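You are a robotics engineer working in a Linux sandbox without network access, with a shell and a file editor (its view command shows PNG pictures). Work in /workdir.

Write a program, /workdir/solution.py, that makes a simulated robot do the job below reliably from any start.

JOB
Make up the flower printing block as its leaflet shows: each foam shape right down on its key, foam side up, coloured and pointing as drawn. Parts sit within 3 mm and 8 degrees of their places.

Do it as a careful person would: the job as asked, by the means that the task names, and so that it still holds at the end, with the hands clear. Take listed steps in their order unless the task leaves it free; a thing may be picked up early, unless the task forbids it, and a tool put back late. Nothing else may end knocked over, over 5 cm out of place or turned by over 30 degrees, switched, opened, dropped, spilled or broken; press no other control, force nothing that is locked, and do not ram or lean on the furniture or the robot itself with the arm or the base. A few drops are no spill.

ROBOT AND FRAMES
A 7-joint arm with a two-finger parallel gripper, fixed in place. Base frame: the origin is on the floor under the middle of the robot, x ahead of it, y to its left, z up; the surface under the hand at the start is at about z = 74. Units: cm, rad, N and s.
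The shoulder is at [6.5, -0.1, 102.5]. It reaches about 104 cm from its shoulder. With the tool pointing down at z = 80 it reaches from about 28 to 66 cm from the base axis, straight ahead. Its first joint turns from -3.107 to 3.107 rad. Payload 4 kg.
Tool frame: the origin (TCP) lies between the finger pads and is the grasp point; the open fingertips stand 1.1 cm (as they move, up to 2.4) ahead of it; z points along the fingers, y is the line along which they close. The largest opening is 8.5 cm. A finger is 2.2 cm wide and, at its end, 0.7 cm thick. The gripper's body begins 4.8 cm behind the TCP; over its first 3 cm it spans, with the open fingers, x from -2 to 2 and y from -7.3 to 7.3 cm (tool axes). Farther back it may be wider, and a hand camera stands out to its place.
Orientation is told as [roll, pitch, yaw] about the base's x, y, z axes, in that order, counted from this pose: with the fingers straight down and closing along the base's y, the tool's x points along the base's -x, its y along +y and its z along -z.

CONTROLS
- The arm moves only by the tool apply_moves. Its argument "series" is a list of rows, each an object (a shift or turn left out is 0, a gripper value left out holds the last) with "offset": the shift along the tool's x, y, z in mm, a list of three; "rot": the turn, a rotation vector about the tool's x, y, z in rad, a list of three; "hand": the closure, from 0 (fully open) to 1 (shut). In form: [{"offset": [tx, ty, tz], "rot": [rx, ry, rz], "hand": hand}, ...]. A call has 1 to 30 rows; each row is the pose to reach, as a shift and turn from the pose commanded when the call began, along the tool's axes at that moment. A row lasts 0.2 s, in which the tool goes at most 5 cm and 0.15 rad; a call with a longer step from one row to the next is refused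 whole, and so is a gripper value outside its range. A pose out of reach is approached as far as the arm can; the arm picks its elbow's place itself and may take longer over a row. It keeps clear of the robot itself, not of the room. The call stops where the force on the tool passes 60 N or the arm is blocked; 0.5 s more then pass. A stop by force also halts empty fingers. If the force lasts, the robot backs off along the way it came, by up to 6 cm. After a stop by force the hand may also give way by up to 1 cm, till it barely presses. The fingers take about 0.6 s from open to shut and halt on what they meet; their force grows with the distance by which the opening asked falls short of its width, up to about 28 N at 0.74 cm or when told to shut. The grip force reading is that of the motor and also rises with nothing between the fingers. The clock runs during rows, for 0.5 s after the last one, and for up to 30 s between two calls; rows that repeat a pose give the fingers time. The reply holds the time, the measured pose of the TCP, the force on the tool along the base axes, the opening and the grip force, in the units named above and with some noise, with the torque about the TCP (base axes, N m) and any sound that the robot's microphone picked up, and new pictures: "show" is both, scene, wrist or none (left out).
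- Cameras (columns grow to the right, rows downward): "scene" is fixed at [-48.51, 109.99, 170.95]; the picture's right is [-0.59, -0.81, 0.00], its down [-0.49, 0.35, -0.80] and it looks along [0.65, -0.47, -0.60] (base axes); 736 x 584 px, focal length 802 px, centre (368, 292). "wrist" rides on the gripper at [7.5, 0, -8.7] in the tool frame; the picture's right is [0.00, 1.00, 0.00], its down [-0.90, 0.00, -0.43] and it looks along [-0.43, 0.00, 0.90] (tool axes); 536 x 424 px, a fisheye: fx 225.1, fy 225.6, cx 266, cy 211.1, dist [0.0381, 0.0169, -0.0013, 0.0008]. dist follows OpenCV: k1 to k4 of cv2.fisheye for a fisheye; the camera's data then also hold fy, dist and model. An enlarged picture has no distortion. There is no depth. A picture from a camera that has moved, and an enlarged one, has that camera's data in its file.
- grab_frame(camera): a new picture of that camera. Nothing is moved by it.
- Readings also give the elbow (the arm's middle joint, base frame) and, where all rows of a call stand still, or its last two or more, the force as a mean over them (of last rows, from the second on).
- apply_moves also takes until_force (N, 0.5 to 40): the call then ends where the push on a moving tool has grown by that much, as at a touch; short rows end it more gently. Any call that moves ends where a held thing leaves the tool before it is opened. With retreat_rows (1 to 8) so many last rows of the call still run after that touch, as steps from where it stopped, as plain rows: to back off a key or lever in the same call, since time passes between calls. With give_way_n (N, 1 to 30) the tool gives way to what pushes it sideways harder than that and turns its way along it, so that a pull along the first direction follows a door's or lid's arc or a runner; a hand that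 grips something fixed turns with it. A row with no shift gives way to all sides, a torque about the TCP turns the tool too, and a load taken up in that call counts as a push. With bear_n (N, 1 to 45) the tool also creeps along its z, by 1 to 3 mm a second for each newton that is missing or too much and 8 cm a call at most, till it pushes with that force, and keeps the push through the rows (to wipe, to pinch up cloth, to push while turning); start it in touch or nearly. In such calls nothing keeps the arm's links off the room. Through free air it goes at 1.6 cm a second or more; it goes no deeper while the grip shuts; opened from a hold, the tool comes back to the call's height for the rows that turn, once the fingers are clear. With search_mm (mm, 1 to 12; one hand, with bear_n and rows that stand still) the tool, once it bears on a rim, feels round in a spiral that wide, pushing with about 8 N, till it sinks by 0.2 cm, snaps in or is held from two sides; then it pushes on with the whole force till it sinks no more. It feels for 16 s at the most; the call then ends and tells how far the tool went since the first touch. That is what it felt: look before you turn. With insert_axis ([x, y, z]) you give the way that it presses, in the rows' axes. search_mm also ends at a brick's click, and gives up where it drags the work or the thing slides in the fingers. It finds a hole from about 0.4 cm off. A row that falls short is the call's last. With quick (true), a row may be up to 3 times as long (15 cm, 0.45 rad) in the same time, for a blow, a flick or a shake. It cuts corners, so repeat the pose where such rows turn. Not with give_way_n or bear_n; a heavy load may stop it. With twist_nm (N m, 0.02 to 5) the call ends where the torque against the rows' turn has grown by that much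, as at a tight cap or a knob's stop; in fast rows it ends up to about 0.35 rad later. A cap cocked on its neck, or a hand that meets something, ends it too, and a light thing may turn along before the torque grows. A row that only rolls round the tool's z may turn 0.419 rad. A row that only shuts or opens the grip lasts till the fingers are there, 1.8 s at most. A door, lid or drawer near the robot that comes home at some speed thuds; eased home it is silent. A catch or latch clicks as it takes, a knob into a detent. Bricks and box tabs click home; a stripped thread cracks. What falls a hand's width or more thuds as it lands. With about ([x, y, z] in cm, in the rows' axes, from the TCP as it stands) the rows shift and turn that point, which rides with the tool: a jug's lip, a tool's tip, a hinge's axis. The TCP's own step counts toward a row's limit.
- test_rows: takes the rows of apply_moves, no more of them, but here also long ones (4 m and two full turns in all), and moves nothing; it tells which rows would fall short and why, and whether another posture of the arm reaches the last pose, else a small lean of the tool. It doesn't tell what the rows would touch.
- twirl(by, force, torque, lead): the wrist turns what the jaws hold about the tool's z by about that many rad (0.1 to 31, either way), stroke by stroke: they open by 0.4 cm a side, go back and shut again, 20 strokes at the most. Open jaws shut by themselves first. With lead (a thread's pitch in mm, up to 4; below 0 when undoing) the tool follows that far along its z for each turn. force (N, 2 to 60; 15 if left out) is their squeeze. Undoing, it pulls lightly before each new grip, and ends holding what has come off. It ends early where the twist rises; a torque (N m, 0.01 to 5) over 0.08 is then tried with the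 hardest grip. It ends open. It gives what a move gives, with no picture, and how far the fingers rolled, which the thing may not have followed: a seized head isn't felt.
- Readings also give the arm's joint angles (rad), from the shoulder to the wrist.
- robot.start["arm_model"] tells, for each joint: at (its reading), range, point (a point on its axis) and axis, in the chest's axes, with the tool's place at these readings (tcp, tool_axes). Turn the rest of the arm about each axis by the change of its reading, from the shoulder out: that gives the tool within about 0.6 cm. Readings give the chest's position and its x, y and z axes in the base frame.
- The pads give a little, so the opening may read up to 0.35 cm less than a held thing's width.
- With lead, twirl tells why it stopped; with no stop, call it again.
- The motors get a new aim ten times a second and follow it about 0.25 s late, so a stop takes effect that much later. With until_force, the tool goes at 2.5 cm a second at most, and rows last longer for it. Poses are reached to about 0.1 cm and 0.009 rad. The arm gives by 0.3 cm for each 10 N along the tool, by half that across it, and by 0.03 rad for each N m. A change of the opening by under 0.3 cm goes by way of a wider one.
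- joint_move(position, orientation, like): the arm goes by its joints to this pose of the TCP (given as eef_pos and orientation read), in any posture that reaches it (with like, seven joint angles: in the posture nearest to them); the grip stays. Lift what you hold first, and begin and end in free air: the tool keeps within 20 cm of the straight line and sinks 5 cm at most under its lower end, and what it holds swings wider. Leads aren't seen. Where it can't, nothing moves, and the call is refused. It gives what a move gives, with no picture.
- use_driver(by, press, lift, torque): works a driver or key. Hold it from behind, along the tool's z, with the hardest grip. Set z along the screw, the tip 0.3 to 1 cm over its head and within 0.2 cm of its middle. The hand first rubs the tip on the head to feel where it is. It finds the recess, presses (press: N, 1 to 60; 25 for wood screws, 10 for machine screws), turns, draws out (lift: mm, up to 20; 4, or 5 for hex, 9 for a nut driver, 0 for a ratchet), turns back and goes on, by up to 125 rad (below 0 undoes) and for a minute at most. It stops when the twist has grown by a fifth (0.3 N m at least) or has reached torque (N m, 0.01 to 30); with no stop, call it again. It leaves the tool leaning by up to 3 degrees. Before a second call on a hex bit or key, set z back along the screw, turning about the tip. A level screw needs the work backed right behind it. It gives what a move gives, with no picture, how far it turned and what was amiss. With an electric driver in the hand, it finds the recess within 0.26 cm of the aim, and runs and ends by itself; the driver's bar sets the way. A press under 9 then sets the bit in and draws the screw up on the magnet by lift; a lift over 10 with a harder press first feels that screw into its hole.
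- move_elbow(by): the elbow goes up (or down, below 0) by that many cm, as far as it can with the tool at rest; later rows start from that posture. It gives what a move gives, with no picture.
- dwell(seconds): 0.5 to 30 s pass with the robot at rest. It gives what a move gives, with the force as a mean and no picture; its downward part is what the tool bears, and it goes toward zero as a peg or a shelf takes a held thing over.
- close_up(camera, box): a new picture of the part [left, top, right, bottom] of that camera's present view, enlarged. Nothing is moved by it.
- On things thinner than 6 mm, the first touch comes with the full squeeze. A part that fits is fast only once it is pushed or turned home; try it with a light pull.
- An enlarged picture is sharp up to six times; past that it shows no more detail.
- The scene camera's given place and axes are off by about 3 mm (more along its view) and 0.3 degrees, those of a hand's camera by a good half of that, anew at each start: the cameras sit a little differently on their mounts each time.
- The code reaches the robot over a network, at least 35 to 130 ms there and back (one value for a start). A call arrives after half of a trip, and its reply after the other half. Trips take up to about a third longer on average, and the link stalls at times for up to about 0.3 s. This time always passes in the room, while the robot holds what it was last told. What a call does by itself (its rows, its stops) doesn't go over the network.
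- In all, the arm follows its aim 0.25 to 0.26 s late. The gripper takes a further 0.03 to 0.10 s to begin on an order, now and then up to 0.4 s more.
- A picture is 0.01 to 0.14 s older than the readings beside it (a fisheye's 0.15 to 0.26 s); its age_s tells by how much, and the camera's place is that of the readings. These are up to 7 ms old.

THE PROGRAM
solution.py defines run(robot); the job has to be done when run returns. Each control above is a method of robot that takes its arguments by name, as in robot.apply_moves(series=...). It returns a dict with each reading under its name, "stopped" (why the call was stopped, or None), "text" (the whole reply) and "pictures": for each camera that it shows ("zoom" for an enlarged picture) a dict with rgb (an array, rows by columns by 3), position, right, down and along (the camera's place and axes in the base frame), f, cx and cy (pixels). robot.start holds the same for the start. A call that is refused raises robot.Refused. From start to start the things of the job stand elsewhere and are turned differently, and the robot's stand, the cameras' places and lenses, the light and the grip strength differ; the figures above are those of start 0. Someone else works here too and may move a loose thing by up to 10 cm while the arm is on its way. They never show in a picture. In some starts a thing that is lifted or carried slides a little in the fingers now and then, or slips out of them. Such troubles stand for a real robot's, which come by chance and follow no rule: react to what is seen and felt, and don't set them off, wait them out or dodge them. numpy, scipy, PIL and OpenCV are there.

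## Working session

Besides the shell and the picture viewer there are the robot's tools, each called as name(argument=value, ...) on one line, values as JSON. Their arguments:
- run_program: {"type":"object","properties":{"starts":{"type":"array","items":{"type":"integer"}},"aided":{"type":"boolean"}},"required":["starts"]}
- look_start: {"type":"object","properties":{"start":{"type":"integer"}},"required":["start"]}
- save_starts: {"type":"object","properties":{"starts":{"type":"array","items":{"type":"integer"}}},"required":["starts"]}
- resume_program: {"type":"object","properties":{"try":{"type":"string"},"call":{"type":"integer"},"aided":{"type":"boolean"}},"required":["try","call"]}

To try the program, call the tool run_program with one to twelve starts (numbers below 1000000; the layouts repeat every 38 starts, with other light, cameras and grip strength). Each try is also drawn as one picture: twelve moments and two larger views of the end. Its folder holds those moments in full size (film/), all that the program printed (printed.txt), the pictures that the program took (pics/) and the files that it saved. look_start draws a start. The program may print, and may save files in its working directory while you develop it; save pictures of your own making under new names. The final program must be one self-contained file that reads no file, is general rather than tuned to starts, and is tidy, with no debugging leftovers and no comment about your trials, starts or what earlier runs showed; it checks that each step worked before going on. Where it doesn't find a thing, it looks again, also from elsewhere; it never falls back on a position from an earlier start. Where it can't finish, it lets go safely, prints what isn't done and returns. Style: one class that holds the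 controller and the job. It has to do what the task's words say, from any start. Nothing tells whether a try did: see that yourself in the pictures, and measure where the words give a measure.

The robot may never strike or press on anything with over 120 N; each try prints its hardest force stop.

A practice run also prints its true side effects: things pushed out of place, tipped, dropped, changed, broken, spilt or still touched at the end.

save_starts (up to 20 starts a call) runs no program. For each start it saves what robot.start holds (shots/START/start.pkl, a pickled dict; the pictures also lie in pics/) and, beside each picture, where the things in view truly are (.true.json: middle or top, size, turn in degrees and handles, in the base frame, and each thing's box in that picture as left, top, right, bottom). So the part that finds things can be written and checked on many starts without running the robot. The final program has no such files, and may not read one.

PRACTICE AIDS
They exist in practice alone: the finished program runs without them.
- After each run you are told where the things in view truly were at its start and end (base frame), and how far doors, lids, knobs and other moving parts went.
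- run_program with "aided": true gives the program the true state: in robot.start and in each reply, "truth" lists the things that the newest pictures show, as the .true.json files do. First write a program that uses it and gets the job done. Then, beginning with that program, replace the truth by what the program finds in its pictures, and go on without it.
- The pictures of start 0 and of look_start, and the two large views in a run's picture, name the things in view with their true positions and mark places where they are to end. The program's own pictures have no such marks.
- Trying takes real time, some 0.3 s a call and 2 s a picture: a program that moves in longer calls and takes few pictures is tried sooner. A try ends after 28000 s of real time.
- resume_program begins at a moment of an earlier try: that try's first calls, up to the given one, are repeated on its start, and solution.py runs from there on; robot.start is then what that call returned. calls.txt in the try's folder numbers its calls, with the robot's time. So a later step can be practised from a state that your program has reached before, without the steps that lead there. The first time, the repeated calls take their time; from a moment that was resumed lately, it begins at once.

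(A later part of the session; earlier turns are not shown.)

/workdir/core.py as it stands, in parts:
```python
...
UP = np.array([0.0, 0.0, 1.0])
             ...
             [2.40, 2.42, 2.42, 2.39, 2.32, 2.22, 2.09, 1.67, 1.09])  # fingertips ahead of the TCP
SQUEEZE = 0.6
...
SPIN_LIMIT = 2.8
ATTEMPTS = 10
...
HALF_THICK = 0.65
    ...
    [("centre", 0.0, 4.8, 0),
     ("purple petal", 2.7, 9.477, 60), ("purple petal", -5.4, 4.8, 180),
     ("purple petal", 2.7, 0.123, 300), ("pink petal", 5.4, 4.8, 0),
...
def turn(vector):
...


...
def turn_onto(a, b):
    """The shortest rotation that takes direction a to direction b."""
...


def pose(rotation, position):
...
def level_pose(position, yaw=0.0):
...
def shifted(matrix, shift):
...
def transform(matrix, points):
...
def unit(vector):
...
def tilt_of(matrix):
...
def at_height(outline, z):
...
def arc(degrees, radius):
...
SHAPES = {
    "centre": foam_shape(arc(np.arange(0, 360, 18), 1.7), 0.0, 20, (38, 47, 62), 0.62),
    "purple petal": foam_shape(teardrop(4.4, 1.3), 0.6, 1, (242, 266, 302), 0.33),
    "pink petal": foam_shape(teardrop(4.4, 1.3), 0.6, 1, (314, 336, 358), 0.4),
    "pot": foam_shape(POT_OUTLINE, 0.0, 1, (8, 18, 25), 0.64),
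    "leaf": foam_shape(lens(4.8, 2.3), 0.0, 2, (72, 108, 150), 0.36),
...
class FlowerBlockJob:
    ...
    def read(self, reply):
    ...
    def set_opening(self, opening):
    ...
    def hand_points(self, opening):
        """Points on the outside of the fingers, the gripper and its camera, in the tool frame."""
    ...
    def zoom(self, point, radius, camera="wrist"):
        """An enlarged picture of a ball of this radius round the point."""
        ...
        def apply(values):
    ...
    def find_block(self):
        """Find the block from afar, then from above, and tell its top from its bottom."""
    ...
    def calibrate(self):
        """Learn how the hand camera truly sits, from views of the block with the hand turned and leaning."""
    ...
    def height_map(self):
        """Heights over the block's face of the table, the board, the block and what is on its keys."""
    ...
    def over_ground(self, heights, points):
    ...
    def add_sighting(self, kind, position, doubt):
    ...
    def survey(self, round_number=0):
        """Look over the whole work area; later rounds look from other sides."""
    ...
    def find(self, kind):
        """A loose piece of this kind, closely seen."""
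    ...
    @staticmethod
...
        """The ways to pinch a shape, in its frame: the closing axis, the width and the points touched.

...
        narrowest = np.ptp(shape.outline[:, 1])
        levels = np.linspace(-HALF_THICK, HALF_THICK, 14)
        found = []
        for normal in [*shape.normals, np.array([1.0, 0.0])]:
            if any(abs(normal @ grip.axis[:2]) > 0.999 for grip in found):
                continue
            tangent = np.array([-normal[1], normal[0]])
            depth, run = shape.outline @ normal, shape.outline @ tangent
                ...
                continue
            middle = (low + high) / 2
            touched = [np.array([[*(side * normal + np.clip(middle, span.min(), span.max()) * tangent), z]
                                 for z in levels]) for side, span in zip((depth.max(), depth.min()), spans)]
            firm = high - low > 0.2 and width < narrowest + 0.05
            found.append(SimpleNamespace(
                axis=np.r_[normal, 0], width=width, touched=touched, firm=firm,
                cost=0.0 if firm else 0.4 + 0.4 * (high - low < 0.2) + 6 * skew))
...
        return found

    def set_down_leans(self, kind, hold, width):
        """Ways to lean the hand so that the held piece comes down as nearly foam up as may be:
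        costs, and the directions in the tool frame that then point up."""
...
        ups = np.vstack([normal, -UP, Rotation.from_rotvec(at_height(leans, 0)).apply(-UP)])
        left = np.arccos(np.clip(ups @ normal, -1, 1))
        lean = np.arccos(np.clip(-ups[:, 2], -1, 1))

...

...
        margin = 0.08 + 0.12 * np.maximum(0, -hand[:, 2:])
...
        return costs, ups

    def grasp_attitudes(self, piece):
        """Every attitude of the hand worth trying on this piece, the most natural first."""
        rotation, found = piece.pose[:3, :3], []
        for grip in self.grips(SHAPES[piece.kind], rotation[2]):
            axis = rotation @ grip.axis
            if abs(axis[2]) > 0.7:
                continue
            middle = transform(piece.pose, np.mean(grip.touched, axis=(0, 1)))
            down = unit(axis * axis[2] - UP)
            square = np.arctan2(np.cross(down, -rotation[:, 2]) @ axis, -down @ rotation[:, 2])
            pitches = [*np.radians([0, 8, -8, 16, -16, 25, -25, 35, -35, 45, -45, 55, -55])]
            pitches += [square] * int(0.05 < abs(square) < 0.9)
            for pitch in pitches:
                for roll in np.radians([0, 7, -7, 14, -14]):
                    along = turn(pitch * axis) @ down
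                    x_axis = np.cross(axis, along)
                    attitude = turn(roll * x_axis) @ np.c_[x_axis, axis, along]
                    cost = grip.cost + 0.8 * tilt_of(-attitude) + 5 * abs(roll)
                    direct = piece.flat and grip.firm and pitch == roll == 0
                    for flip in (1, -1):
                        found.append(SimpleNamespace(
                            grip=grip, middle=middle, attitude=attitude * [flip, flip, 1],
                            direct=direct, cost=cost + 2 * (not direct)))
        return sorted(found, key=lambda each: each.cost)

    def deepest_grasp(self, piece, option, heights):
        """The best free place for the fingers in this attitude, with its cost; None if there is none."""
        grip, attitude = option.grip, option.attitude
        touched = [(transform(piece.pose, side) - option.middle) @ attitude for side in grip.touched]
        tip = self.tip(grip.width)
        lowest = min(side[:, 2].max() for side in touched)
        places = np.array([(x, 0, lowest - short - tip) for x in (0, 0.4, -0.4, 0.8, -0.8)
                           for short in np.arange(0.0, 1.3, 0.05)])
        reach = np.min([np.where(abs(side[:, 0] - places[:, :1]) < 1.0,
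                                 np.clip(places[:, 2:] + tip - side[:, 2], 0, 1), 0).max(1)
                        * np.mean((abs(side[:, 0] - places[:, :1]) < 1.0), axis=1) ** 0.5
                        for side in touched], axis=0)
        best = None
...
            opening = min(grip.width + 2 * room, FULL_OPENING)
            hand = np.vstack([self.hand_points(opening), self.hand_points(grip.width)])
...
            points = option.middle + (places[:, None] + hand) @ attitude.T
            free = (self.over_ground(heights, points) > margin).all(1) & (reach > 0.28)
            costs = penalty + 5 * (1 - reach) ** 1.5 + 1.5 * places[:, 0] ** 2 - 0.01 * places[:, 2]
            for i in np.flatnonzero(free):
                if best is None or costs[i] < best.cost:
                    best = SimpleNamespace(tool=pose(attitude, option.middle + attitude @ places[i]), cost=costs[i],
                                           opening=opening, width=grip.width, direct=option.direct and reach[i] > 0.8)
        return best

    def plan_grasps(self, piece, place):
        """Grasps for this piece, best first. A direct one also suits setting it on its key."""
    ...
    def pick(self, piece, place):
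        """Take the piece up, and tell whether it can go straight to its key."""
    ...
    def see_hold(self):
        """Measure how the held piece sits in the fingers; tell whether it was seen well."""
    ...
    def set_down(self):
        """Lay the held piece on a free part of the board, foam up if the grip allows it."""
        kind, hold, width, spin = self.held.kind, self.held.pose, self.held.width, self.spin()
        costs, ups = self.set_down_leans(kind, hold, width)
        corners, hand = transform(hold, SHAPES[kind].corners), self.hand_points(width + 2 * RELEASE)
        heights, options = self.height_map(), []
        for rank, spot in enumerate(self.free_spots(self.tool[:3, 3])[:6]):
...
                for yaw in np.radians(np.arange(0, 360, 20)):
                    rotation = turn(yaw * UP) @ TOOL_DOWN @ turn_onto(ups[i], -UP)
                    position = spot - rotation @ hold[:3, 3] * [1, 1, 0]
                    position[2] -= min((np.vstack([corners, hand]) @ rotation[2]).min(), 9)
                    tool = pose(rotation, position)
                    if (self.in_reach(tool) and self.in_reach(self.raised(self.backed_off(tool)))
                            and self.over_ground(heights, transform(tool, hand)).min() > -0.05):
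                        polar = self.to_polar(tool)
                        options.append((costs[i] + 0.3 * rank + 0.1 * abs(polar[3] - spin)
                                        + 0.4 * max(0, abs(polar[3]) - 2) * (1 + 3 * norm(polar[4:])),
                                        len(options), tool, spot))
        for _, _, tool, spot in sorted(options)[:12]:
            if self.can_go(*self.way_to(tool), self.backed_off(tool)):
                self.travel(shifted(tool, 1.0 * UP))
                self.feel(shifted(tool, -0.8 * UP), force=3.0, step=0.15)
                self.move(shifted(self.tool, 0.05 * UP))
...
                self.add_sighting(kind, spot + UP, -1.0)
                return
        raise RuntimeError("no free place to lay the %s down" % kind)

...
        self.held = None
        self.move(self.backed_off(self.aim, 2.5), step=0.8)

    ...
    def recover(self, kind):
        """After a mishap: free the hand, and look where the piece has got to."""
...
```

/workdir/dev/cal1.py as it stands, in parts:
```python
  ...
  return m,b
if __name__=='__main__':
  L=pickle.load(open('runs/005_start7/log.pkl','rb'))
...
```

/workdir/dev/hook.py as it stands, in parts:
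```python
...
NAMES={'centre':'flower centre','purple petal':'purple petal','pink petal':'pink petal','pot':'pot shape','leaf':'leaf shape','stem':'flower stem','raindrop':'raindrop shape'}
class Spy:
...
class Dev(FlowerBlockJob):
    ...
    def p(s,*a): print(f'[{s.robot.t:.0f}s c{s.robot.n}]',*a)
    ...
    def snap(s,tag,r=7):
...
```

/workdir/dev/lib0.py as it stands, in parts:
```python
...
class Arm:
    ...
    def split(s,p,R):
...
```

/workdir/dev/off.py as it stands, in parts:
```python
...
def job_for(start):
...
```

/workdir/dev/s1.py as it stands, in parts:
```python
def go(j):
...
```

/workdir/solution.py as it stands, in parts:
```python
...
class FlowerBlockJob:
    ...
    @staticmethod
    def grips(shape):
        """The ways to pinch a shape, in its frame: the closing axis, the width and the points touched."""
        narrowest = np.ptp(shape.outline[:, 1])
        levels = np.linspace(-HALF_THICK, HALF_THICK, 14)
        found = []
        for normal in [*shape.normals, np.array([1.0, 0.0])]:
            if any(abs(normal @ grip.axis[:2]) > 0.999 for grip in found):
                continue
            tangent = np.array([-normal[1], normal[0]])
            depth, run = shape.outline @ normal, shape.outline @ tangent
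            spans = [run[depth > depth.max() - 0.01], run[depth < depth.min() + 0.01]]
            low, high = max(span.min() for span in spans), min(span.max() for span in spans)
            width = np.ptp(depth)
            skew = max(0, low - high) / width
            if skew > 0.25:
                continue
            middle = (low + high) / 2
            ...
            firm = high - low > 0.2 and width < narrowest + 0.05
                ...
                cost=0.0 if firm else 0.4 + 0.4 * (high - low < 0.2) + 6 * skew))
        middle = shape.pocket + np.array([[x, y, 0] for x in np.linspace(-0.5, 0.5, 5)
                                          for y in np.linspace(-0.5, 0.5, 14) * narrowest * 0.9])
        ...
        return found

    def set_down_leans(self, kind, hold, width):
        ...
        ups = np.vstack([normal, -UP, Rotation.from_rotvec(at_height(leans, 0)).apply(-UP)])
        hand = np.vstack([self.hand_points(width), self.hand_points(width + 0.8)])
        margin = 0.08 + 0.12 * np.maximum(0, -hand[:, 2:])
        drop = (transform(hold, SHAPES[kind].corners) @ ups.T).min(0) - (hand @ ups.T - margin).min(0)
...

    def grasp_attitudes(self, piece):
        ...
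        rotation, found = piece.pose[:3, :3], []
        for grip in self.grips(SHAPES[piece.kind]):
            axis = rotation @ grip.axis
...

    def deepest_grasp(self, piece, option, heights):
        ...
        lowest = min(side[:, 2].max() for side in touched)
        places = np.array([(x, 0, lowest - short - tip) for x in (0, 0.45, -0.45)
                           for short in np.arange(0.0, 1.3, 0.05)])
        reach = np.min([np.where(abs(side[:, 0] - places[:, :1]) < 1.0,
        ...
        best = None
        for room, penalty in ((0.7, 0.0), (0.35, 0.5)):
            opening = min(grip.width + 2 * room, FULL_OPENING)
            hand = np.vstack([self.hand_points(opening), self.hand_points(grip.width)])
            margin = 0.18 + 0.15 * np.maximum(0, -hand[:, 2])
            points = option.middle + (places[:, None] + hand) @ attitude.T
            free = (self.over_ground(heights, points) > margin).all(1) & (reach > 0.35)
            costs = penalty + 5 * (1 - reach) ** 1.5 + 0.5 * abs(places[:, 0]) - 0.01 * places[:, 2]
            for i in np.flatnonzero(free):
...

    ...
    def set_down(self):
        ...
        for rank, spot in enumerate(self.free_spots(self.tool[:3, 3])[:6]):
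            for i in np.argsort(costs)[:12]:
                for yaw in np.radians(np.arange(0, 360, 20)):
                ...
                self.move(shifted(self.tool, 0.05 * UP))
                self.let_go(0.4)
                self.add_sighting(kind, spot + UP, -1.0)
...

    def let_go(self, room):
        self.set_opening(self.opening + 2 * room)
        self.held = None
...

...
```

View /tmp/a.png

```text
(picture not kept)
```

```bash
cd /workdir
python - <<'EOF'
s=open('core.py').read()
def rep(a,b):
    global s
    assert s.count(a)==1,a
    s=s.replace(a,b)
def between(a,b,new):
    global s
    i=s.index(a); k=s.index(b,i); s=s[:i]+new+s[k:]
rep('''    def grips(shape):
        """The ways to pinch a shape, in its frame: the closing axis, the width and the points touched."""''','''    def grips(shape, up):
        """The ways to pinch a shape, in its frame: the closing axis, the width and the points touched.

        One that stands on edge, as `up` tells, can also be pinched by its top, across its thickness."""''')
between("        middle = shape.pocket + np.array([[x, y, 0]","    def grasp_attitudes",'''        if abs(up[2]) < 0.6:
            rise = shape.outline @ unit(up[:2])
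            top = shape.outline[rise > rise.max() - 0.1].mean(0)
            band = top - np.outer(np.linspace(0, 0.7, 14), unit(up[:2]))
            found.append(SimpleNamespace(axis=UP, width=2 * HALF_THICK, firm=False, cost=0.0,
                                         touched=[at_height(band, HALF_THICK), at_height(band, -HALF_THICK)]))
        return found

    def set_down_leans(self, kind, hold, width):
        """Ways to lean the hand so that the held piece comes down as nearly foam up as may be:
        costs, and the directions in the tool frame that then point up."""
        normal, corners = hold[:3, 2], SHAPES[kind].corners @ hold[:3, :3].T
        leans = np.vstack([arc(np.arange(0, 360, 10), angle) for angle in np.radians(np.arange(4, 66, 4))])
        ups = np.vstack([normal, -UP, Rotation.from_rotvec(at_height(leans, 0)).apply(-UP)])
        left = np.arccos(np.clip(ups @ normal, -1, 1))
        lean = np.arccos(np.clip(-ups[:, 2], -1, 1))

        # Let go, it falls flat if its weight lies behind the corner on which it stands.
        foot = corners[(corners @ ups.T).argmin(0)]
        weight = hold[:3, :3] @ SHAPES[kind].pocket / 2
        downhill = (normal - np.cos(left)[:, None] * ups) / np.maximum(np.sin(left), 1e-6)[:, None]
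        behind = np.where(left < 0.3, 1.0, ((foot - weight) * downhill).sum(1) * (left < 1.5))

        # How far it has to drop if the hand comes down first. Lying on a finger, it must not.
        hand = np.vstack([self.hand_points(width), self.hand_points(width + 2 * RELEASE)])
        margin = 0.08 + 0.12 * np.maximum(0, -hand[:, 2:])
        drop = ((foot + hold[:3, 3]) * ups).sum(1) - (hand @ ups.T - margin).min(0)
        most = 0.0 if abs(normal[1]) > 0.7 else 0.6
        costs = (1.5 * left + 3 * np.clip(1 - behind / 0.3, 0, 1) + 0.5 * lean ** 2 + 4 * np.maximum(drop, 0)
                 + 100 * (lean > 1.15) + 100 * (drop > most))
        return costs, ups

''')
rep("self.grips(SHAPES[piece.kind]):","self.grips(SHAPES[piece.kind], rotation[2]):")
rep("for x in (0, 0.45, -0.45)\n","for x in (0, 0.4, -0.4, 0.8, -0.8)\n")
rep("for room, penalty in ((0.7, 0.0), (0.35, 0.5)):","for room, clearance, penalty in ((0.7, 0.18, 0.0), (0.35, 0.18, 0.5), (0.3, 0.04, 1.5)):")
rep("margin = 0.18 + 0.15 * np.maximum(0, -hand[:, 2])","margin = clearance + 0.15 * np.maximum(0, -hand[:, 2])")
rep("& (reach > 0.35)","& (reach > 0.28)")
rep("0.5 * abs(places[:, 0]) - 0.01","1.5 * places[:, 0] ** 2 - 0.01")
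rep("SQUEEZE = 0.6\n","SQUEEZE = 0.6\nRELEASE = 0.35\n")
rep("self.hand_points(width + 0.8)\n        heights","self.hand_points(width + 2 * RELEASE)\n        heights")
s=s.replace("self.let_go(0.4)","self.let_go()")
rep("""    def let_go(self, room):
        self.set_opening(self.opening + 2 * room)""","""    def let_go(self):
        self.set_opening(self.opening + 2 * RELEASE)""")
rep("for i in np.argsort(costs)[:12]:","for i in [i for i in np.argsort(costs)[:12] if costs[i] < costs.min() + 50]:")
open('core.py','w').write(s)
EOF
cd dev && cat > t7.py <<'EOF'
# grasp planning on synthetic poses
from off import *
import time,json,sys
from multiprocessing import Pool
def mk(start):
    j=job_for(start); j.obstacle_map=lambda p:cv2.dilate(j.height_map(),cv2.getStructuringElement(cv2.MORPH_ELLIPSE,(5,5)))
    j.block=level_pose([47.5,12,76.5],-np.pi/2); return j
def rest(j,kind,R,xy):
    T=j.block@pose(R,[*xy,0]); sh=SHAPES[kind]
    O=np.vstack([sh.outline+(np.roll(sh.outline,-1,0)-sh.outline)*t for t in np.linspace(0,1,12)])
    g=j.over_ground(j.height_map(),transform(T,np.vstack([at_height(O,-.65),at_height(O,.65)])))
    return shifted(T,-g.min()*UP),g
def show(j,kind,T):
    pl=[p for p in j.places if p.kind==kind][0]
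    t=time.process_time();P=j.plan_grasps(SimpleNamespace(kind=kind,pose=T,flat=tilt_of(T)<.01),pl)
    if not P: return 'NONE'
    q=P[0]; hold=inv(q.tool)@T; c,u=j.set_down_leans(kind,hold,q.width); i=c.argmin()
    return f'c{q.cost:.1f} w{q.width:.1f} lean{np.degrees(tilt_of(-q.tool)):.0f}>{np.degrees(np.arccos(-u[i][2])):.0f} left{np.degrees(np.arccos(np.clip(u[i]@hold[:3,2],-1,1))):.0f} sc{c[i]:.1f} {time.process_time()-t:.0f}s'
def side(kind):
    j=mk(23); sh=SHAPES[kind]; out=[]
    n=sh.normals[np.argmax(sh.lengths)] if kind!='leaf' else sh.normals[2]
    for name,R in(('side',turn_onto(np.r_[n,0],-UP)),('down',turn([np.pi,0,0]))):
        for yaw in (0.3,1.5): out.append(name+' '+show(j,kind,rest(j,kind,turn(yaw*UP)@R,(20,0))[0]))
    return kind+': '+' | '.join(out)
def edge(a):
    kind,where=a; j=mk(23); out=[]
    for yaw in range(0,360 if SHAPES[kind].symmetry==1 else 180,15):
        R=turn(np.radians(yaw)*UP); P=SHAPES[kind].corners@R.T
        xy=(-4,-16.12-P[:,1].max()) if where=='board' else (10.4-P[:,0].min(),0) if where=='jig' else (9.15-P[:,0].min(),10.8)
        r=show(j,kind,rest(j,kind,R,xy)[0]); out.append(r.split()[0].lstrip('c'))
    return f'{kind} {where}: '+' '.join(out)
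if __name__=='__main__':
    K=[k for k in SHAPES if k!='purple petal']
    with Pool(6) as p:
        print('\n'.join(p.map(side,K)))
        print('\n'.join(p.map(edge,[(k,w) for k in K for w in('board','jig','block')])))
EOF
nproc; time OMP_NUM_THREADS=1 python t7.py
```

```text
2
centre: side c3.3 w3.4 lean55>20 left15 sc0.5 2s | side c4.1 w3.4 lean35>40 left15 sc0.7 2s | down c8.7 w3.4 lean8>64 left108 sc6.5 7s | down c8.7 w3.4 lean8>64 left108 sc6.5 7s
pink petal: side c4.2 w1.3 lean0>56 left34 sc1.4 1s | side c4.5 w1.3 lean0>56 left34 sc1.4 2s | down c8.7 w2.6 lean8>64 left108 sc6.5 5s | down c8.9 w2.6 lean8>64 left108 sc6.5 4s
pot: side c4.2 w1.3 lean0>60 left30 sc1.3 2s | side c4.5 w1.3 lean0>60 left30 sc1.3 2s | down c8.2 w3.4 lean45>64 left72 sc2.5 2s | down c8.9 w3.4 lean8>64 left108 sc6.5 2s
leaf: side c4.3 w1.3 lean0>56 left34 sc1.4 1s | side c4.5 w1.3 lean0>56 left34 sc1.4 1s | down c8.7 w2.3 lean8>64 left108 sc6.5 2s | down c8.9 w2.3 lean8>64 left108 sc6.5 1s
stem: side c4.4 w1.3 lean0>48 left46 sc1.5 1s | side c4.7 w1.3 lean0>48 left46 sc1.5 1s | down c7.8 w1.4 lean45>64 left71 sc2.5 1s | down c8.9 w1.4 lean8>64 left108 sc6.5 1s
raindrop: side c4.3 w1.3 lean0>52 left39 sc1.4 1s | side c4.5 w1.3 lean0>52 left39 sc1.4 2s | down c8.7 w2.2 lean8>64 left108 sc6.5 5s | down c8.9 w2.2 lean8>64 left108 sc6.5 4s
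centre board: 0.0 0.0 0.0 0.0 0.0 0.0 0.0 0.0 0.0 0.0 0.0 0.0
centre jig: 0.1 0.1 0.1 0.1 0.1 0.1 0.1 0.1 0.1 0.1 0.1 0.1
centre block: 0.1 0.1 0.1 0.1 0.1 0.1 0.1 0.1 0.1 0.1 0.1 0.1
pink petal board: 2.4 3.7 3.8 4.8 1.0 0.3 0.3 0.3 1.4 4.5 3.8 3.4 2.4 6.3 5.7 0.5 0.2 0.2 0.3 0.3 0.4 0.6 6.4 6.3
pink petal jig: 0.1 0.1 0.1 0.3 4.3 4.8 2.5 3.5 3.8 4.5 1.8 0.5 0.5 0.5 1.7 4.5 3.9 3.5 2.5 4.7 4.5 0.5 0.2 0.1
pink petal block: 0.1 0.1 0.1 0.3 3.8 7.0 3.4 2.7 3.8 4.0 1.8 0.5 0.5 0.5 1.7 4.6 4.4 4.0 3.0 3.5 6.5 0.5 0.2 0.1
pot board: 6.3 2.8 1.6 0.1 0.1 0.1 0.1 0.1 0.7 1.4 2.9 2.8 2.8 2.8 3.1 1.3 0.5 0.3 0.2 0.3 0.4 0.4 1.8 2.8
pot jig: 0.1 0.1 0.1 0.3 3.3 3.2 5.5 3.2 3.4 0.6 0.3 0.3 0.3 0.3 0.5 1.7 3.0 2.9 2.9 2.9 2.9 1.7 0.4 0.2
pot block: 0.2 0.1 0.1 0.3 2.6 3.8 4.5 5.2 2.9 0.6 0.3 0.3 0.3 0.3 0.5 1.7 3.2 2.9 2.9 2.9 2.9 2.0 0.4 0.2
leaf board: 3.1 5.7 6.3 1.6 0.3 0.1 0.1 0.1 0.6 1.8 6.4 5.4
leaf jig: 0.1 0.1 0.3 1.5 4.6 4.7 3.2 4.7 4.8 1.7 0.5 0.2
leaf block: 0.1 0.1 0.3 1.8 NONE 7.6 4.0 3.9 NONE 2.0 0.5 0.2
stem board: 3.4 4.2 1.0 0.2 0.2 0.2 0.2 0.2 0.3 0.3 1.0 3.9
stem jig: 0.2 0.2 0.2 0.2 1.6 4.1 3.5 4.1 1.8 0.3 0.3 0.2
stem block: 0.2 0.2 0.2 0.4 2.1 7.2 5.8 2.7 2.2 0.5 0.3 0.2
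raindrop board: 2.7 3.7 3.9 6.0 2.6 0.4 1.1 0.4 3.0 6.2 3.9 3.4 2.7 6.2 6.2 1.5 0.4 0.1 0.1 0.0 0.4 1.3 6.4 6.2
raindrop jig: 0.2 0.2 0.2 1.2 4.6 4.8 2.8 3.5 4.0 4.8 3.3 0.8 1.2 0.4 3.3 4.6 4.0 3.5 2.8 4.7 4.8 1.2 0.2 0.2
raindrop block: 0.2 0.2 0.2 1.2 NONE 6.4 2.8 3.5 4.0 5.9 3.9 0.8 1.2 0.4 3.9 6.9 4.0 3.8 2.8 8.0 7.8 1.4 0.2 0.2/workdir/dev/t7.py:18: RuntimeWarning: invalid value encountered in arccos
  return f'c{q.cost:.1f} w{q.width:.1f} lean{np.degrees(tilt_of(-q.tool)):.0f}>{np.degrees(np.arccos(-u[i][2])):.0f} left{np.degrees(np.arccos(np.clip(u[i]@hold[:3,2],-1,1))):.0f} sc{c[i]:.1f} {time.process_time()-t:.0f}s'
/workdir/dev/t7.py:18: RuntimeWarning: invalid value encountered in arccos
  return f'c{q.cost:.1f} w{q.width:.1f} lean{np.degrees(tilt_of(-q.tool)):.0f}>{np.degrees(np.arccos(-u[i][2])):.0f} left{np.degrees(np.arccos(np.clip(u[i]@hold[:3,2],-1,1))):.0f} sc{c[i]:.1f} {time.process_time()-t:.0f}s'
/workdir/dev/t7.py:18: RuntimeWarning: invalid value encountered in arccos
  return f'c{q.cost:.1f} w{q.width:.1f} lean{np.degrees(tilt_of(-q.tool)):.0f}>{np.degrees(np.arccos(-u[i][2])):.0f} left{np.degrees(np.arccos(np.clip(u[i]@hold[:3,2],-1,1))):.0f} sc{c[i]:.1f} {time.process_time()-t:.0f}s'
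/workdir/dev/t7.py:18: RuntimeWarning: invalid value encountered in arccos
  return f'c{q.cost:.1f} w{q.width:.1f} lean{np.degrees(tilt_of(-q.tool)):.0f}>{np.degrees(np.arccos(-u[i][2])):.0f} left{np.degrees(np.arccos(np.clip(u[i]@hold[:3,2],-1,1))):.0f} sc{c[i]:.1f} {time.process_time()-t:.0f}s'
/workdir/dev/t7.py:18: RuntimeWarning: invalid value encountered in arccos
  return f'c{q.cost:.1f} w{q.width:.1f} lean{np.degrees(tilt_of(-q.tool)):.0f}>{np.degrees(np.arccos(-u[i][2])):.0f} left{np.degrees(np.arccos(np.clip(u[i]@hold[:3,2],-1,1))):.0f} sc{c[i]:.1f} {time.process_time()-t:.0f}s'
/workdir/dev/t7.py:18: RuntimeWarning: invalid value encountered in arccos
  return f'c{q.cost:.1f} w{q.width:.1f} lean{np.degrees(tilt_of(-q.tool)):.0f}>{np.degrees(np.arccos(-u[i][2])):.0f} left{np.degrees(np.arccos(np.clip(u[i]@hold[:3,2],-1,1))):.0f} sc{c[i]:.1f} {time.process_time()-t:.0f}s'

real	2m54.495s
user	5m35.369s
sys	0m0.624s
```

```bash
cd /workdir && python - <<'EOF'
s=open('core.py').read()
a="costs = (1.5 * left + 3 * np.clip(1 - behind / 0.3, 0, 1) + 0.5 * lean ** 2 + 4 * np.maximum(drop, 0)\n                 + 100 * (lean > 1.15) + 100 * (drop > most))"
assert a in s
s=s.replace(a,"costs = (1.5 * left + 4 * np.maximum(left - 1.5, 0) + 3 * np.clip(1 - behind / 0.3, 0, 1)\n                 + 0.5 * lean ** 2 + 4 * np.maximum(drop, 0) + 100 * (lean > 1.15) + 100 * (drop > most))")
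open('core.py','w').write(s)
EOF
cat > dev/hard.py <<'EOF'

def make_job(robot):
    j=Dev(Spy(robot))
    def go():
        j.find_block(); j.calibrate(); j.survey()
        inv_names={v:k for k,v in NAMES.items()}
        for t in robot.start['truth']:
            if t['name'] in inv_names and t['tilt']>3:
                kind=inv_names[t['name']]; place=[p for p in j.places if p.kind==kind][0]
                c=np.array(t['centre']); S=[e for e in j.sightings if e.kind==kind and norm(e.position-c)<4]
                j.p('### hard',kind,t['tilt'],'sighting doubt',[round(e.doubt,1) for e in S])
                j.add_sighting(kind,c+.5*UP,-2); n=0
                for n in range(5):
                    try:
                        pc=j.find(kind)
                        if pc.flat and n: break
                        j.pick(pc,place); j.see_hold(); j.set_down()
                    except j.troubles as e: print('Trying again:',e); j.recover(kind)
                print('RESULT',kind,t['tilt'],'steps',n)
    j.run=go
    return j
EOF
cat core.py dev/hook.py dev/hard.py > solution.py; grep -A8 "stem.*tilt [89]" runs/011_start15/out.txt | cut -c1-150 | head -7
```

```text
[598s c407] inspect stem [ 18.3 -17.8  -1.7] tilt 86 flat False match 0.94 pic 127 | err [-0.   -0.02  0.03] dyaw 0.6 true tilt 90
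[598s c407]   plan n13 cost 7.33 w 5.60 open 7.0 direct False lean 16 cpu 0.5
[606s c410]   confirm tilt 86 flat False match 0.93 | err [-0.   -0.03  0.04] dyaw 0.5 true tilt 90
[613s c415]   hold kept [-0.05, 0.0, -0.0, 0.0, -0.1, 0.1] free [0.06, -0.0, -0.24, -0.1, -7.4, -0.1] [0.02  0.008] mid 0.0 pic 131 | err [ 0.01 -0.02
[622s c421]   set down, lean 35
[624s c423] inspect stem [18.  -9.7 -0.9] tilt 0 flat True match 0.99 pic 132 | err [ 0.   -0.05  0.03] dyaw 0.0 true tilt 0
[638s c432]   hold kept [0.01, 0.03, 0.0, 0.0, -0.3, 0.2] free [-0.05, 0.04, 0.09, 0.0, -1.2, 0.1] [0.006 0.003] mid 0.03 pic 134 | err [ 0.08 -0.04 -
```

run_program(starts=[2,17,26,23], aided=true)

```text
start 2: the program ran to its end; ended at 288 s after 193 calls; force stops 0; side effects: none; picture: runs/013_start2/film.png
truly, at the start (base frame, cm): flower centre middle [24.6, 59.7, 75.5], turned -56.0 degrees; pink petal middle [58.1, 41.0, 75.5], turned 36.0 degrees; purple petal middle [33.7, 68.4, 75.5], turned -2.0 degrees; pink petal middle [15.8, 40.3, 74.6], turned -70.0 degrees; purple petal middle [28.4, 29.1, 75.1], turned -29.0 degrees; pink petal middle [47.5, 65.2, 74.6], turned 11.0 degrees; purple petal middle [67.5, 43.0, 74.6], turned -84.0 degrees; flower stem middle [33.2, 21.4, 74.6], turned -41.0 degrees; leaf shape middle [17.0, 49.1, 75.5], turned -24.0 degrees; leaf shape middle [61.5, 32.5, 75.5], turned -179.0 degrees; pot shape middle [47.6, 30.5, 75.5], turned 162.0 degrees; raindrop shape middle [4.4, 51.5, 74.8], turned -18.0 degrees; raindrop shape middle [55.0, 50.5, 75.2], turned -169.0 degrees; orange t-shirt middle [2.2, 72.0, 77.2], its own corners (two of the hem, then the upper outer ends) [[6.0, 72.8, 74.1], [4.6, 74.2, 74.3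], [-5.3, 77.3, 74.1], [11.1, 72.2, 74.6]], the middle of its top edge [-3.3, 61.8, 74.4], 21% lying open; printing block middle [35.7, 45.6, 76.0], turned -45.0 degrees
truly, at the end (base frame, cm): flower centre middle [24.6, 59.7, 75.5], turned -56.0 degrees; pink petal middle [58.1, 41.0, 75.5], turned 36.0 degrees; purple petal middle [33.7, 68.4, 75.5], turned -2.0 degrees; pink petal middle [15.8, 40.3, 74.6], turned -70.0 degrees; purple petal middle [39.2, 27.3, 75.5], turned -52.0 degrees; pink petal middle [47.5, 65.2, 74.6], turned 11.0 degrees; purple petal middle [67.5, 43.0, 74.6], turned -84.0 degrees; flower stem middle [33.2, 21.4, 74.6], turned -41.0 degrees; leaf shape middle [17.0, 49.1, 75.5], turned -24.0 degrees; leaf shape middle [61.5, 32.5, 75.5], turned -179.0 degrees; pot shape middle [47.6, 30.5, 75.5], turned 162.0 degrees; raindrop shape middle [14.8, 56.3, 75.7], turned 64.0 degrees; raindrop shape middle [50.3, 38.2, 75.5], turned -169.0 degrees; printing block middle [35.7, 45.6, 76.0], turned -45.0 degrees; work board middle [35.7, 45.6, 74.8], turned -45.0 degrees; yellow t-shirt middle [62.5, 15.3, 77.2], its own corners (two of the hem, then the upper outer ends) [[58.7, 14.5, 74.1], [60.1, 13.2, 74.3], [70.0, 10.0, 74.1], [53.6, 15.1, 74.6]], the middle of its top edge [68.0, 25.5, 74.4], 21% lying open
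RESULT purple petal 38 steps 1
RESULT raindrop 90 steps 4
RESULT raindrop 21 steps 1
[288s c193] END

start 17: the program crashed; ended at 234 s after 169 calls; force stops 0; side effects: none; picture: runs/013_start17/film.png
truly, at the start (base frame, cm): flower centre middle [67.8, 2.5, 74.6], turned 3.0 degrees; pink petal middle [69.4, -21.0, 74.6], turned 9.0 degrees; purple petal middle [53.0, 10.9, 75.5], turned -40.0 degrees; pink petal middle [30.2, 3.1, 74.6], turned 103.0 degrees; purple petal middle [29.4, -30.0, 74.6], turned 41.0 degrees; pink petal middle [50.4, 25.5, 75.5], turned -22.0 degrees; purple petal middle [51.5, -19.0, 75.5], turned -45.0 degrees; flower stem middle [29.0, -20.3, 74.7], turned -74.0 degrees; leaf shape middle [35.4, 14.8, 75.5], turned -9.0 degrees; leaf shape middle [54.9, -32.3, 75.5], turned -155.0 degrees; pot shape middle [42.7, -20.9, 75.5], turned -40.0 degrees; raindrop shape middle [31.1, 23.5, 75.4], turned 160.0 degrees; raindrop shape middle [64.4, -9.5, 75.2], turned 50.0 degrees; yellow t-shirt middle [45.0, -43.4, 77.2], its own corners (two of the hem, then the upper outer ends) [[41.8, -41.2, 74.1], [41.8, -43.1, 74.3], [46.6, -52.4, 74.1], [38.6, -37.2, 74.6]], the middle of its top edge [56.2, -40.0, 74.4], 21% lying open
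truly, at the end (base frame, cm): flower centre middle [67.8, 2.5, 74.6], turned 3.0 degrees; purple petal middle [53.2, 10.9, 75.5], turned -40.0 degrees; pink petal middle [30.2, 3.1, 74.6], turned 103.0 degrees; purple petal middle [29.4, -30.0, 74.6], turned 41.0 degrees; pink petal middle [50.4, 25.5, 75.5], turned -22.0 degrees; flower stem middle [44.9, 13.7, 75.6], turned -166.0 degrees; leaf shape middle [35.4, 14.8, 75.5], turned -9.0 degrees; raindrop shape middle [42.6, 19.9, 75.5], turned 150.0 degrees; raindrop shape middle [64.4, -9.5, 75.2], turned 50.0 degrees; orange t-shirt middle [42.5, 39.4, 77.2], its own corners (two of the hem, then the upper outer ends) [[45.7, 37.3, 74.1], [45.7, 39.2, 74.3], [40.9, 48.5, 74.1], [48.9, 33.3, 74.6]], the middle of its top edge [31.3, 36.0, 74.4], 21% lying open; printing block middle [47.5, -3.0, 76.0], turned -90.0 degrees; work board middle [47.5, -3.0, 74.8], turned -90.0 degrees; folded teal t-shirt middle [67.5, 42.6, 77.1], turned -89.0 degrees; baren knob middle [54.5, 58.0, 75.6], turned 90.0 degrees; folded teal t-shirt middle [68.5, 43.0, 75.0], turned -91.0 degrees
RESULT stem 90 steps 4
Trying again: the arm fell short of its goal
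[234s c169] END
Traceback (most recent call last):
  File "solution.py", line 1352, in go
    pc=j.find(kind)
  File "solution.py", line 833, in find
    piece = self.inspect(kind, sighting.position)
  File "solution.py", line 1307, in inspect
    s.tag=kind; i=len(s.log); pc=super().inspect(kind,position)
                                 ~~~~~~~~~~~~~~~^^^^^^^^^^^^^^^
  File "solution.py", line 784, in inspect
    view = self.look(position, 5.5, 19.0, aside=side * across)
  File "solution.py", line 403, in look
    self.travel(min(options)[2], opening)
    ~~~~~~~~~~~^^^^^^^^^^^^^^^^^^^^^^^^^^
  File "solution.py", line 295, in travel
    self.move(*self.way_to(goal), opening=opening)
    ~~~~~~~~~^^^^^^^^^^^^^^^^^^^^^^^^^^^^^^^^^^^^^
  File "solution.py", line 275, in move
    raise RuntimeError("the arm fell short of its goal")
RuntimeError: the arm fell short of its goal

During handling of the above exception, another exception occurred:

Traceback (most recent call last):
  File "solution.py", line 1333, in run
    with contextlib.redirect_stdout(out): job.run()
                                          ~~~~~~~^^
  File "solution.py", line 1355, in go
    except j.troubles as e: print('Trying again:',e); j.recover(kind)
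                                                      ~~~~~~~~~^^^^^^
  File "solution.py", line 1216, in recover
    self.recheck_block()
    ~~~~~~~~~~~~~~~~~~^^
  File "solution.py", line 1301, in recheck_block
    b=s.block; super().recheck_block(); c=inv(b)@s.block
               ~~~~~~~~~~~~~~~~~~~~~^^
  File "solution.py", line 550, in recheck_block
    view = self.look_at_block()
  File "solution.py", line 504, in look_at_block
    return self.look(self.block[:3, 3], 16.5, 31.0)
           ~~~~~~~~~^^^^^^^^^^^^^^^^^^^^^^^^^^^^^^^
  File "solution.py", line 403, in look
    self.travel(min(options)[2], opening)
    ~~~~~~~~~~~^^^^^^^^^^^^^^^^^^^^^^^^^^
  File "solution.py", line 295, in travel
    self.move(*self.way_to(goal), opening=opening)
    ~~~~~~~~~^^^^^^^^^^^^^^^^^^^^^^^^^^^^^^^^^^^^^
  File "solution.py", line 275, in move
    raise RuntimeError("the arm fell short of its goal")
RuntimeError: the arm fell short of its goal

start 26: the program ran to its end; ended at 169 s after 117 calls; force stops 0; side effects: none; picture: runs/013_start26/film.png
truly, at the start (base frame, cm): flower centre middle [32.3, 54.5, 75.5], turned -48.0 degrees; pink petal middle [36.0, 14.1, 75.2], turned -83.0 degrees; purple petal middle [49.7, 49.0, 75.0], turned -36.0 degrees; pink petal middle [17.5, 28.0, 74.6], turned 130.0 degrees; purple petal middle [49.0, 12.9, 75.5], turned 81.0 degrees; pink petal middle [28.8, 48.9, 75.5], turned -118.0 degrees; purple petal middle [61.0, 27.4, 75.5], turned 60.0 degrees; flower stem middle [62.3, 33.3, 75.5], turned -39.0 degrees; leaf shape middle [12.8, 35.3, 74.6], turned 26.0 degrees; leaf shape middle [51.3, 20.6, 75.5], turned -71.0 degrees; pot shape middle [44.2, 24.4, 75.5], turned -40.0 degrees; raindrop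 shape middle [2.9, 49.7, 75.2], turned 147.0 degrees; raindrop shape middle [50.7, 34.4, 75.5], turned 140.0 degrees; yellow t-shirt middle [62.5, 8.2, 77.2], its own corners (two of the hem, then the upper outer ends) [[58.7, 7.5, 74.1], [60.1, 6.1, 74.3], [70.0, 2.9, 74.1], [53.6, 8.0, 74.6]], the middle of its top edge [68.0, 18.5, 74.4], 21% lying open; printing block middle [35.7, 38.5, 76.0], turned -45.0 degrees; work board middle [35.7, 38.5, 74.8], turned -45.0 degrees
truly, at the end (base frame, cm): flower centre middle [32.3, 54.5, 75.5], turned -48.0 degrees; pink petal middle [17.7, 42.4, 75.5], turned -30.0 degrees; purple petal middle [21.3, 52.4, 75.5], turned -21.0 degrees; pink petal middle [17.5, 28.0, 74.6], turned 130.0 degrees; purple petal middle [49.0, 12.9, 75.5], turned 81.0 degrees; pink petal middle [28.8, 48.9, 75.5], turned -118.0 degrees; purple petal middle [61.0, 27.4, 75.5], turned 60.0 degrees; flower stem middle [62.3, 33.3, 75.5], turned -39.0 degrees; leaf shape middle [12.8, 35.3, 74.6], turned 26.0 degrees; leaf shape middle [51.3, 20.6, 75.5], turned -71.0 degrees; raindrop shape middle [12.4, 47.7, 75.5], turned 170.0 degrees; raindrop shape middle [50.7, 34.4, 75.5], turned 140.0 degrees; orange t-shirt middle [2.2, 65.0, 77.2], its own corners (two of the hem, then the upper outer ends) [[6.0, 65.7, 74.1], [4.6, 67.1, 74.3], [-5.3, 70.3, 74.1], [11.1, 65.1, 74.6]], the middle of its top edge [-3.3, 54.7, 74.4], 21% lying open; folded teal t-shirt middle [17.6, 84.9, 77.1], turned -44.0 degrees; printing block middle [35.7, 38.5, 76.0], turned -45.0 degrees; folded teal t-shirt middle [18.1, 85.9, 75.0], turned -46.0 degrees
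RESULT pink petal 18 steps 1
RESULT purple petal 90 steps 1
RESULT raindrop 20 steps 1
[169s c117] END

start 23: the program ran to its end; ended at 216 s after 161 calls; force stops 0; side effects: none; picture: runs/013_start23/film.png
truly, at the start (base frame, cm): flower centre middle [37.3, 42.6, 75.3], turned 63.0 degrees; pink petal middle [40.3, -13.6, 75.5], turned -128.0 degrees; purple petal middle [58.8, 32.2, 75.5], turned 38.0 degrees; pink petal middle [30.1, 16.0, 74.6], turned -123.0 degrees; purple petal middle [28.5, 8.6, 74.6], turned 134.0 degrees; pink petal middle [46.0, 35.6, 75.5], turned -104.0 degrees; purple petal middle [30.0, -10.4, 74.6], turned 88.0 degrees; flower stem middle [29.2, -0.4, 75.1], turned 167.0 degrees; leaf shape middle [34.0, 30.5, 75.5], turned 166.0 degrees; leaf shape middle [51.3, -7.8, 75.5], turned 109.0 degrees; pot shape middle [43.5, -4.0, 75.5], turned -85.0 degrees; raindrop shape middle [31.9, 38.8, 75.5], turned 96.0 degrees; raindrop shape middle [64.9, -5.9, 74.8], turned 81.0 degrees; printing block middle [47.5, 12.0, 76.0], turned -90.0 degrees; work board middle [47.5, 12.0, 74.8], turned -90.0 degrees; orange t-shirt middle [42.5, 54.4, 77.2], its own corners (two of the hem, then the upper outer ends) [[45.7, 52.3, 74.1], [45.7, 54.2, 74.3], [40.9, 63.5, 74.1], [48.9, 48.3, 74.6]], the middle of its top edge [31.3, 51.0, 74.4], 21% lying open
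truly, at the end (base frame, cm): flower centre middle [42.5, 27.5, 75.5], turned 57.0 degrees; pink petal middle [40.3, -13.6, 75.5], turned -128.0 degrees; purple petal middle [58.8, 32.2, 75.5], turned 38.0 degrees; pink petal middle [30.1, 16.0, 74.6], turned -123.0 degrees; purple petal middle [28.5, 8.6, 74.6], turned 134.0 degrees; pink petal middle [46.0, 35.6, 75.5], turned -104.0 degrees; flower stem middle [52.6, 27.5, 75.5], turned -170.0 degrees; leaf shape middle [34.0, 30.5, 75.5], turned 166.0 degrees; leaf shape middle [51.3, -7.8, 75.5], turned 109.0 degrees; pot shape middle [43.5, -4.0, 75.5], turned -85.0 degrees; raindrop shape middle [31.9, 38.8, 75.5], turned 96.0 degrees; raindrop shape middle [52.1, 27.0, 76.8], turned 165.0 degrees; orange t-shirt middle [42.5, 54.4, 77.2], its own corners (two of the hem, then the upper outer ends) [[45.7, 52.3, 74.1], [45.7, 54.2, 74.3], [40.9, 63.5, 74.1], [48.9, 48.3, 74.6]], the middle of its top edge [31.3, 51.0, 74.4], 21% lying open; printing block middle [47.5, 12.0, 76.0], turned -90.0 degrees; work board middle [47.5, 12.0, 74.8], turned -90.0 degrees; baren knob middle [54.5, 73.0, 75.6], turned 90.0 degrees
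RESULT centre 26 steps 1
RESULT stem 10 steps 2
RESULT raindrop 90 steps 1
[216s c161] END
```

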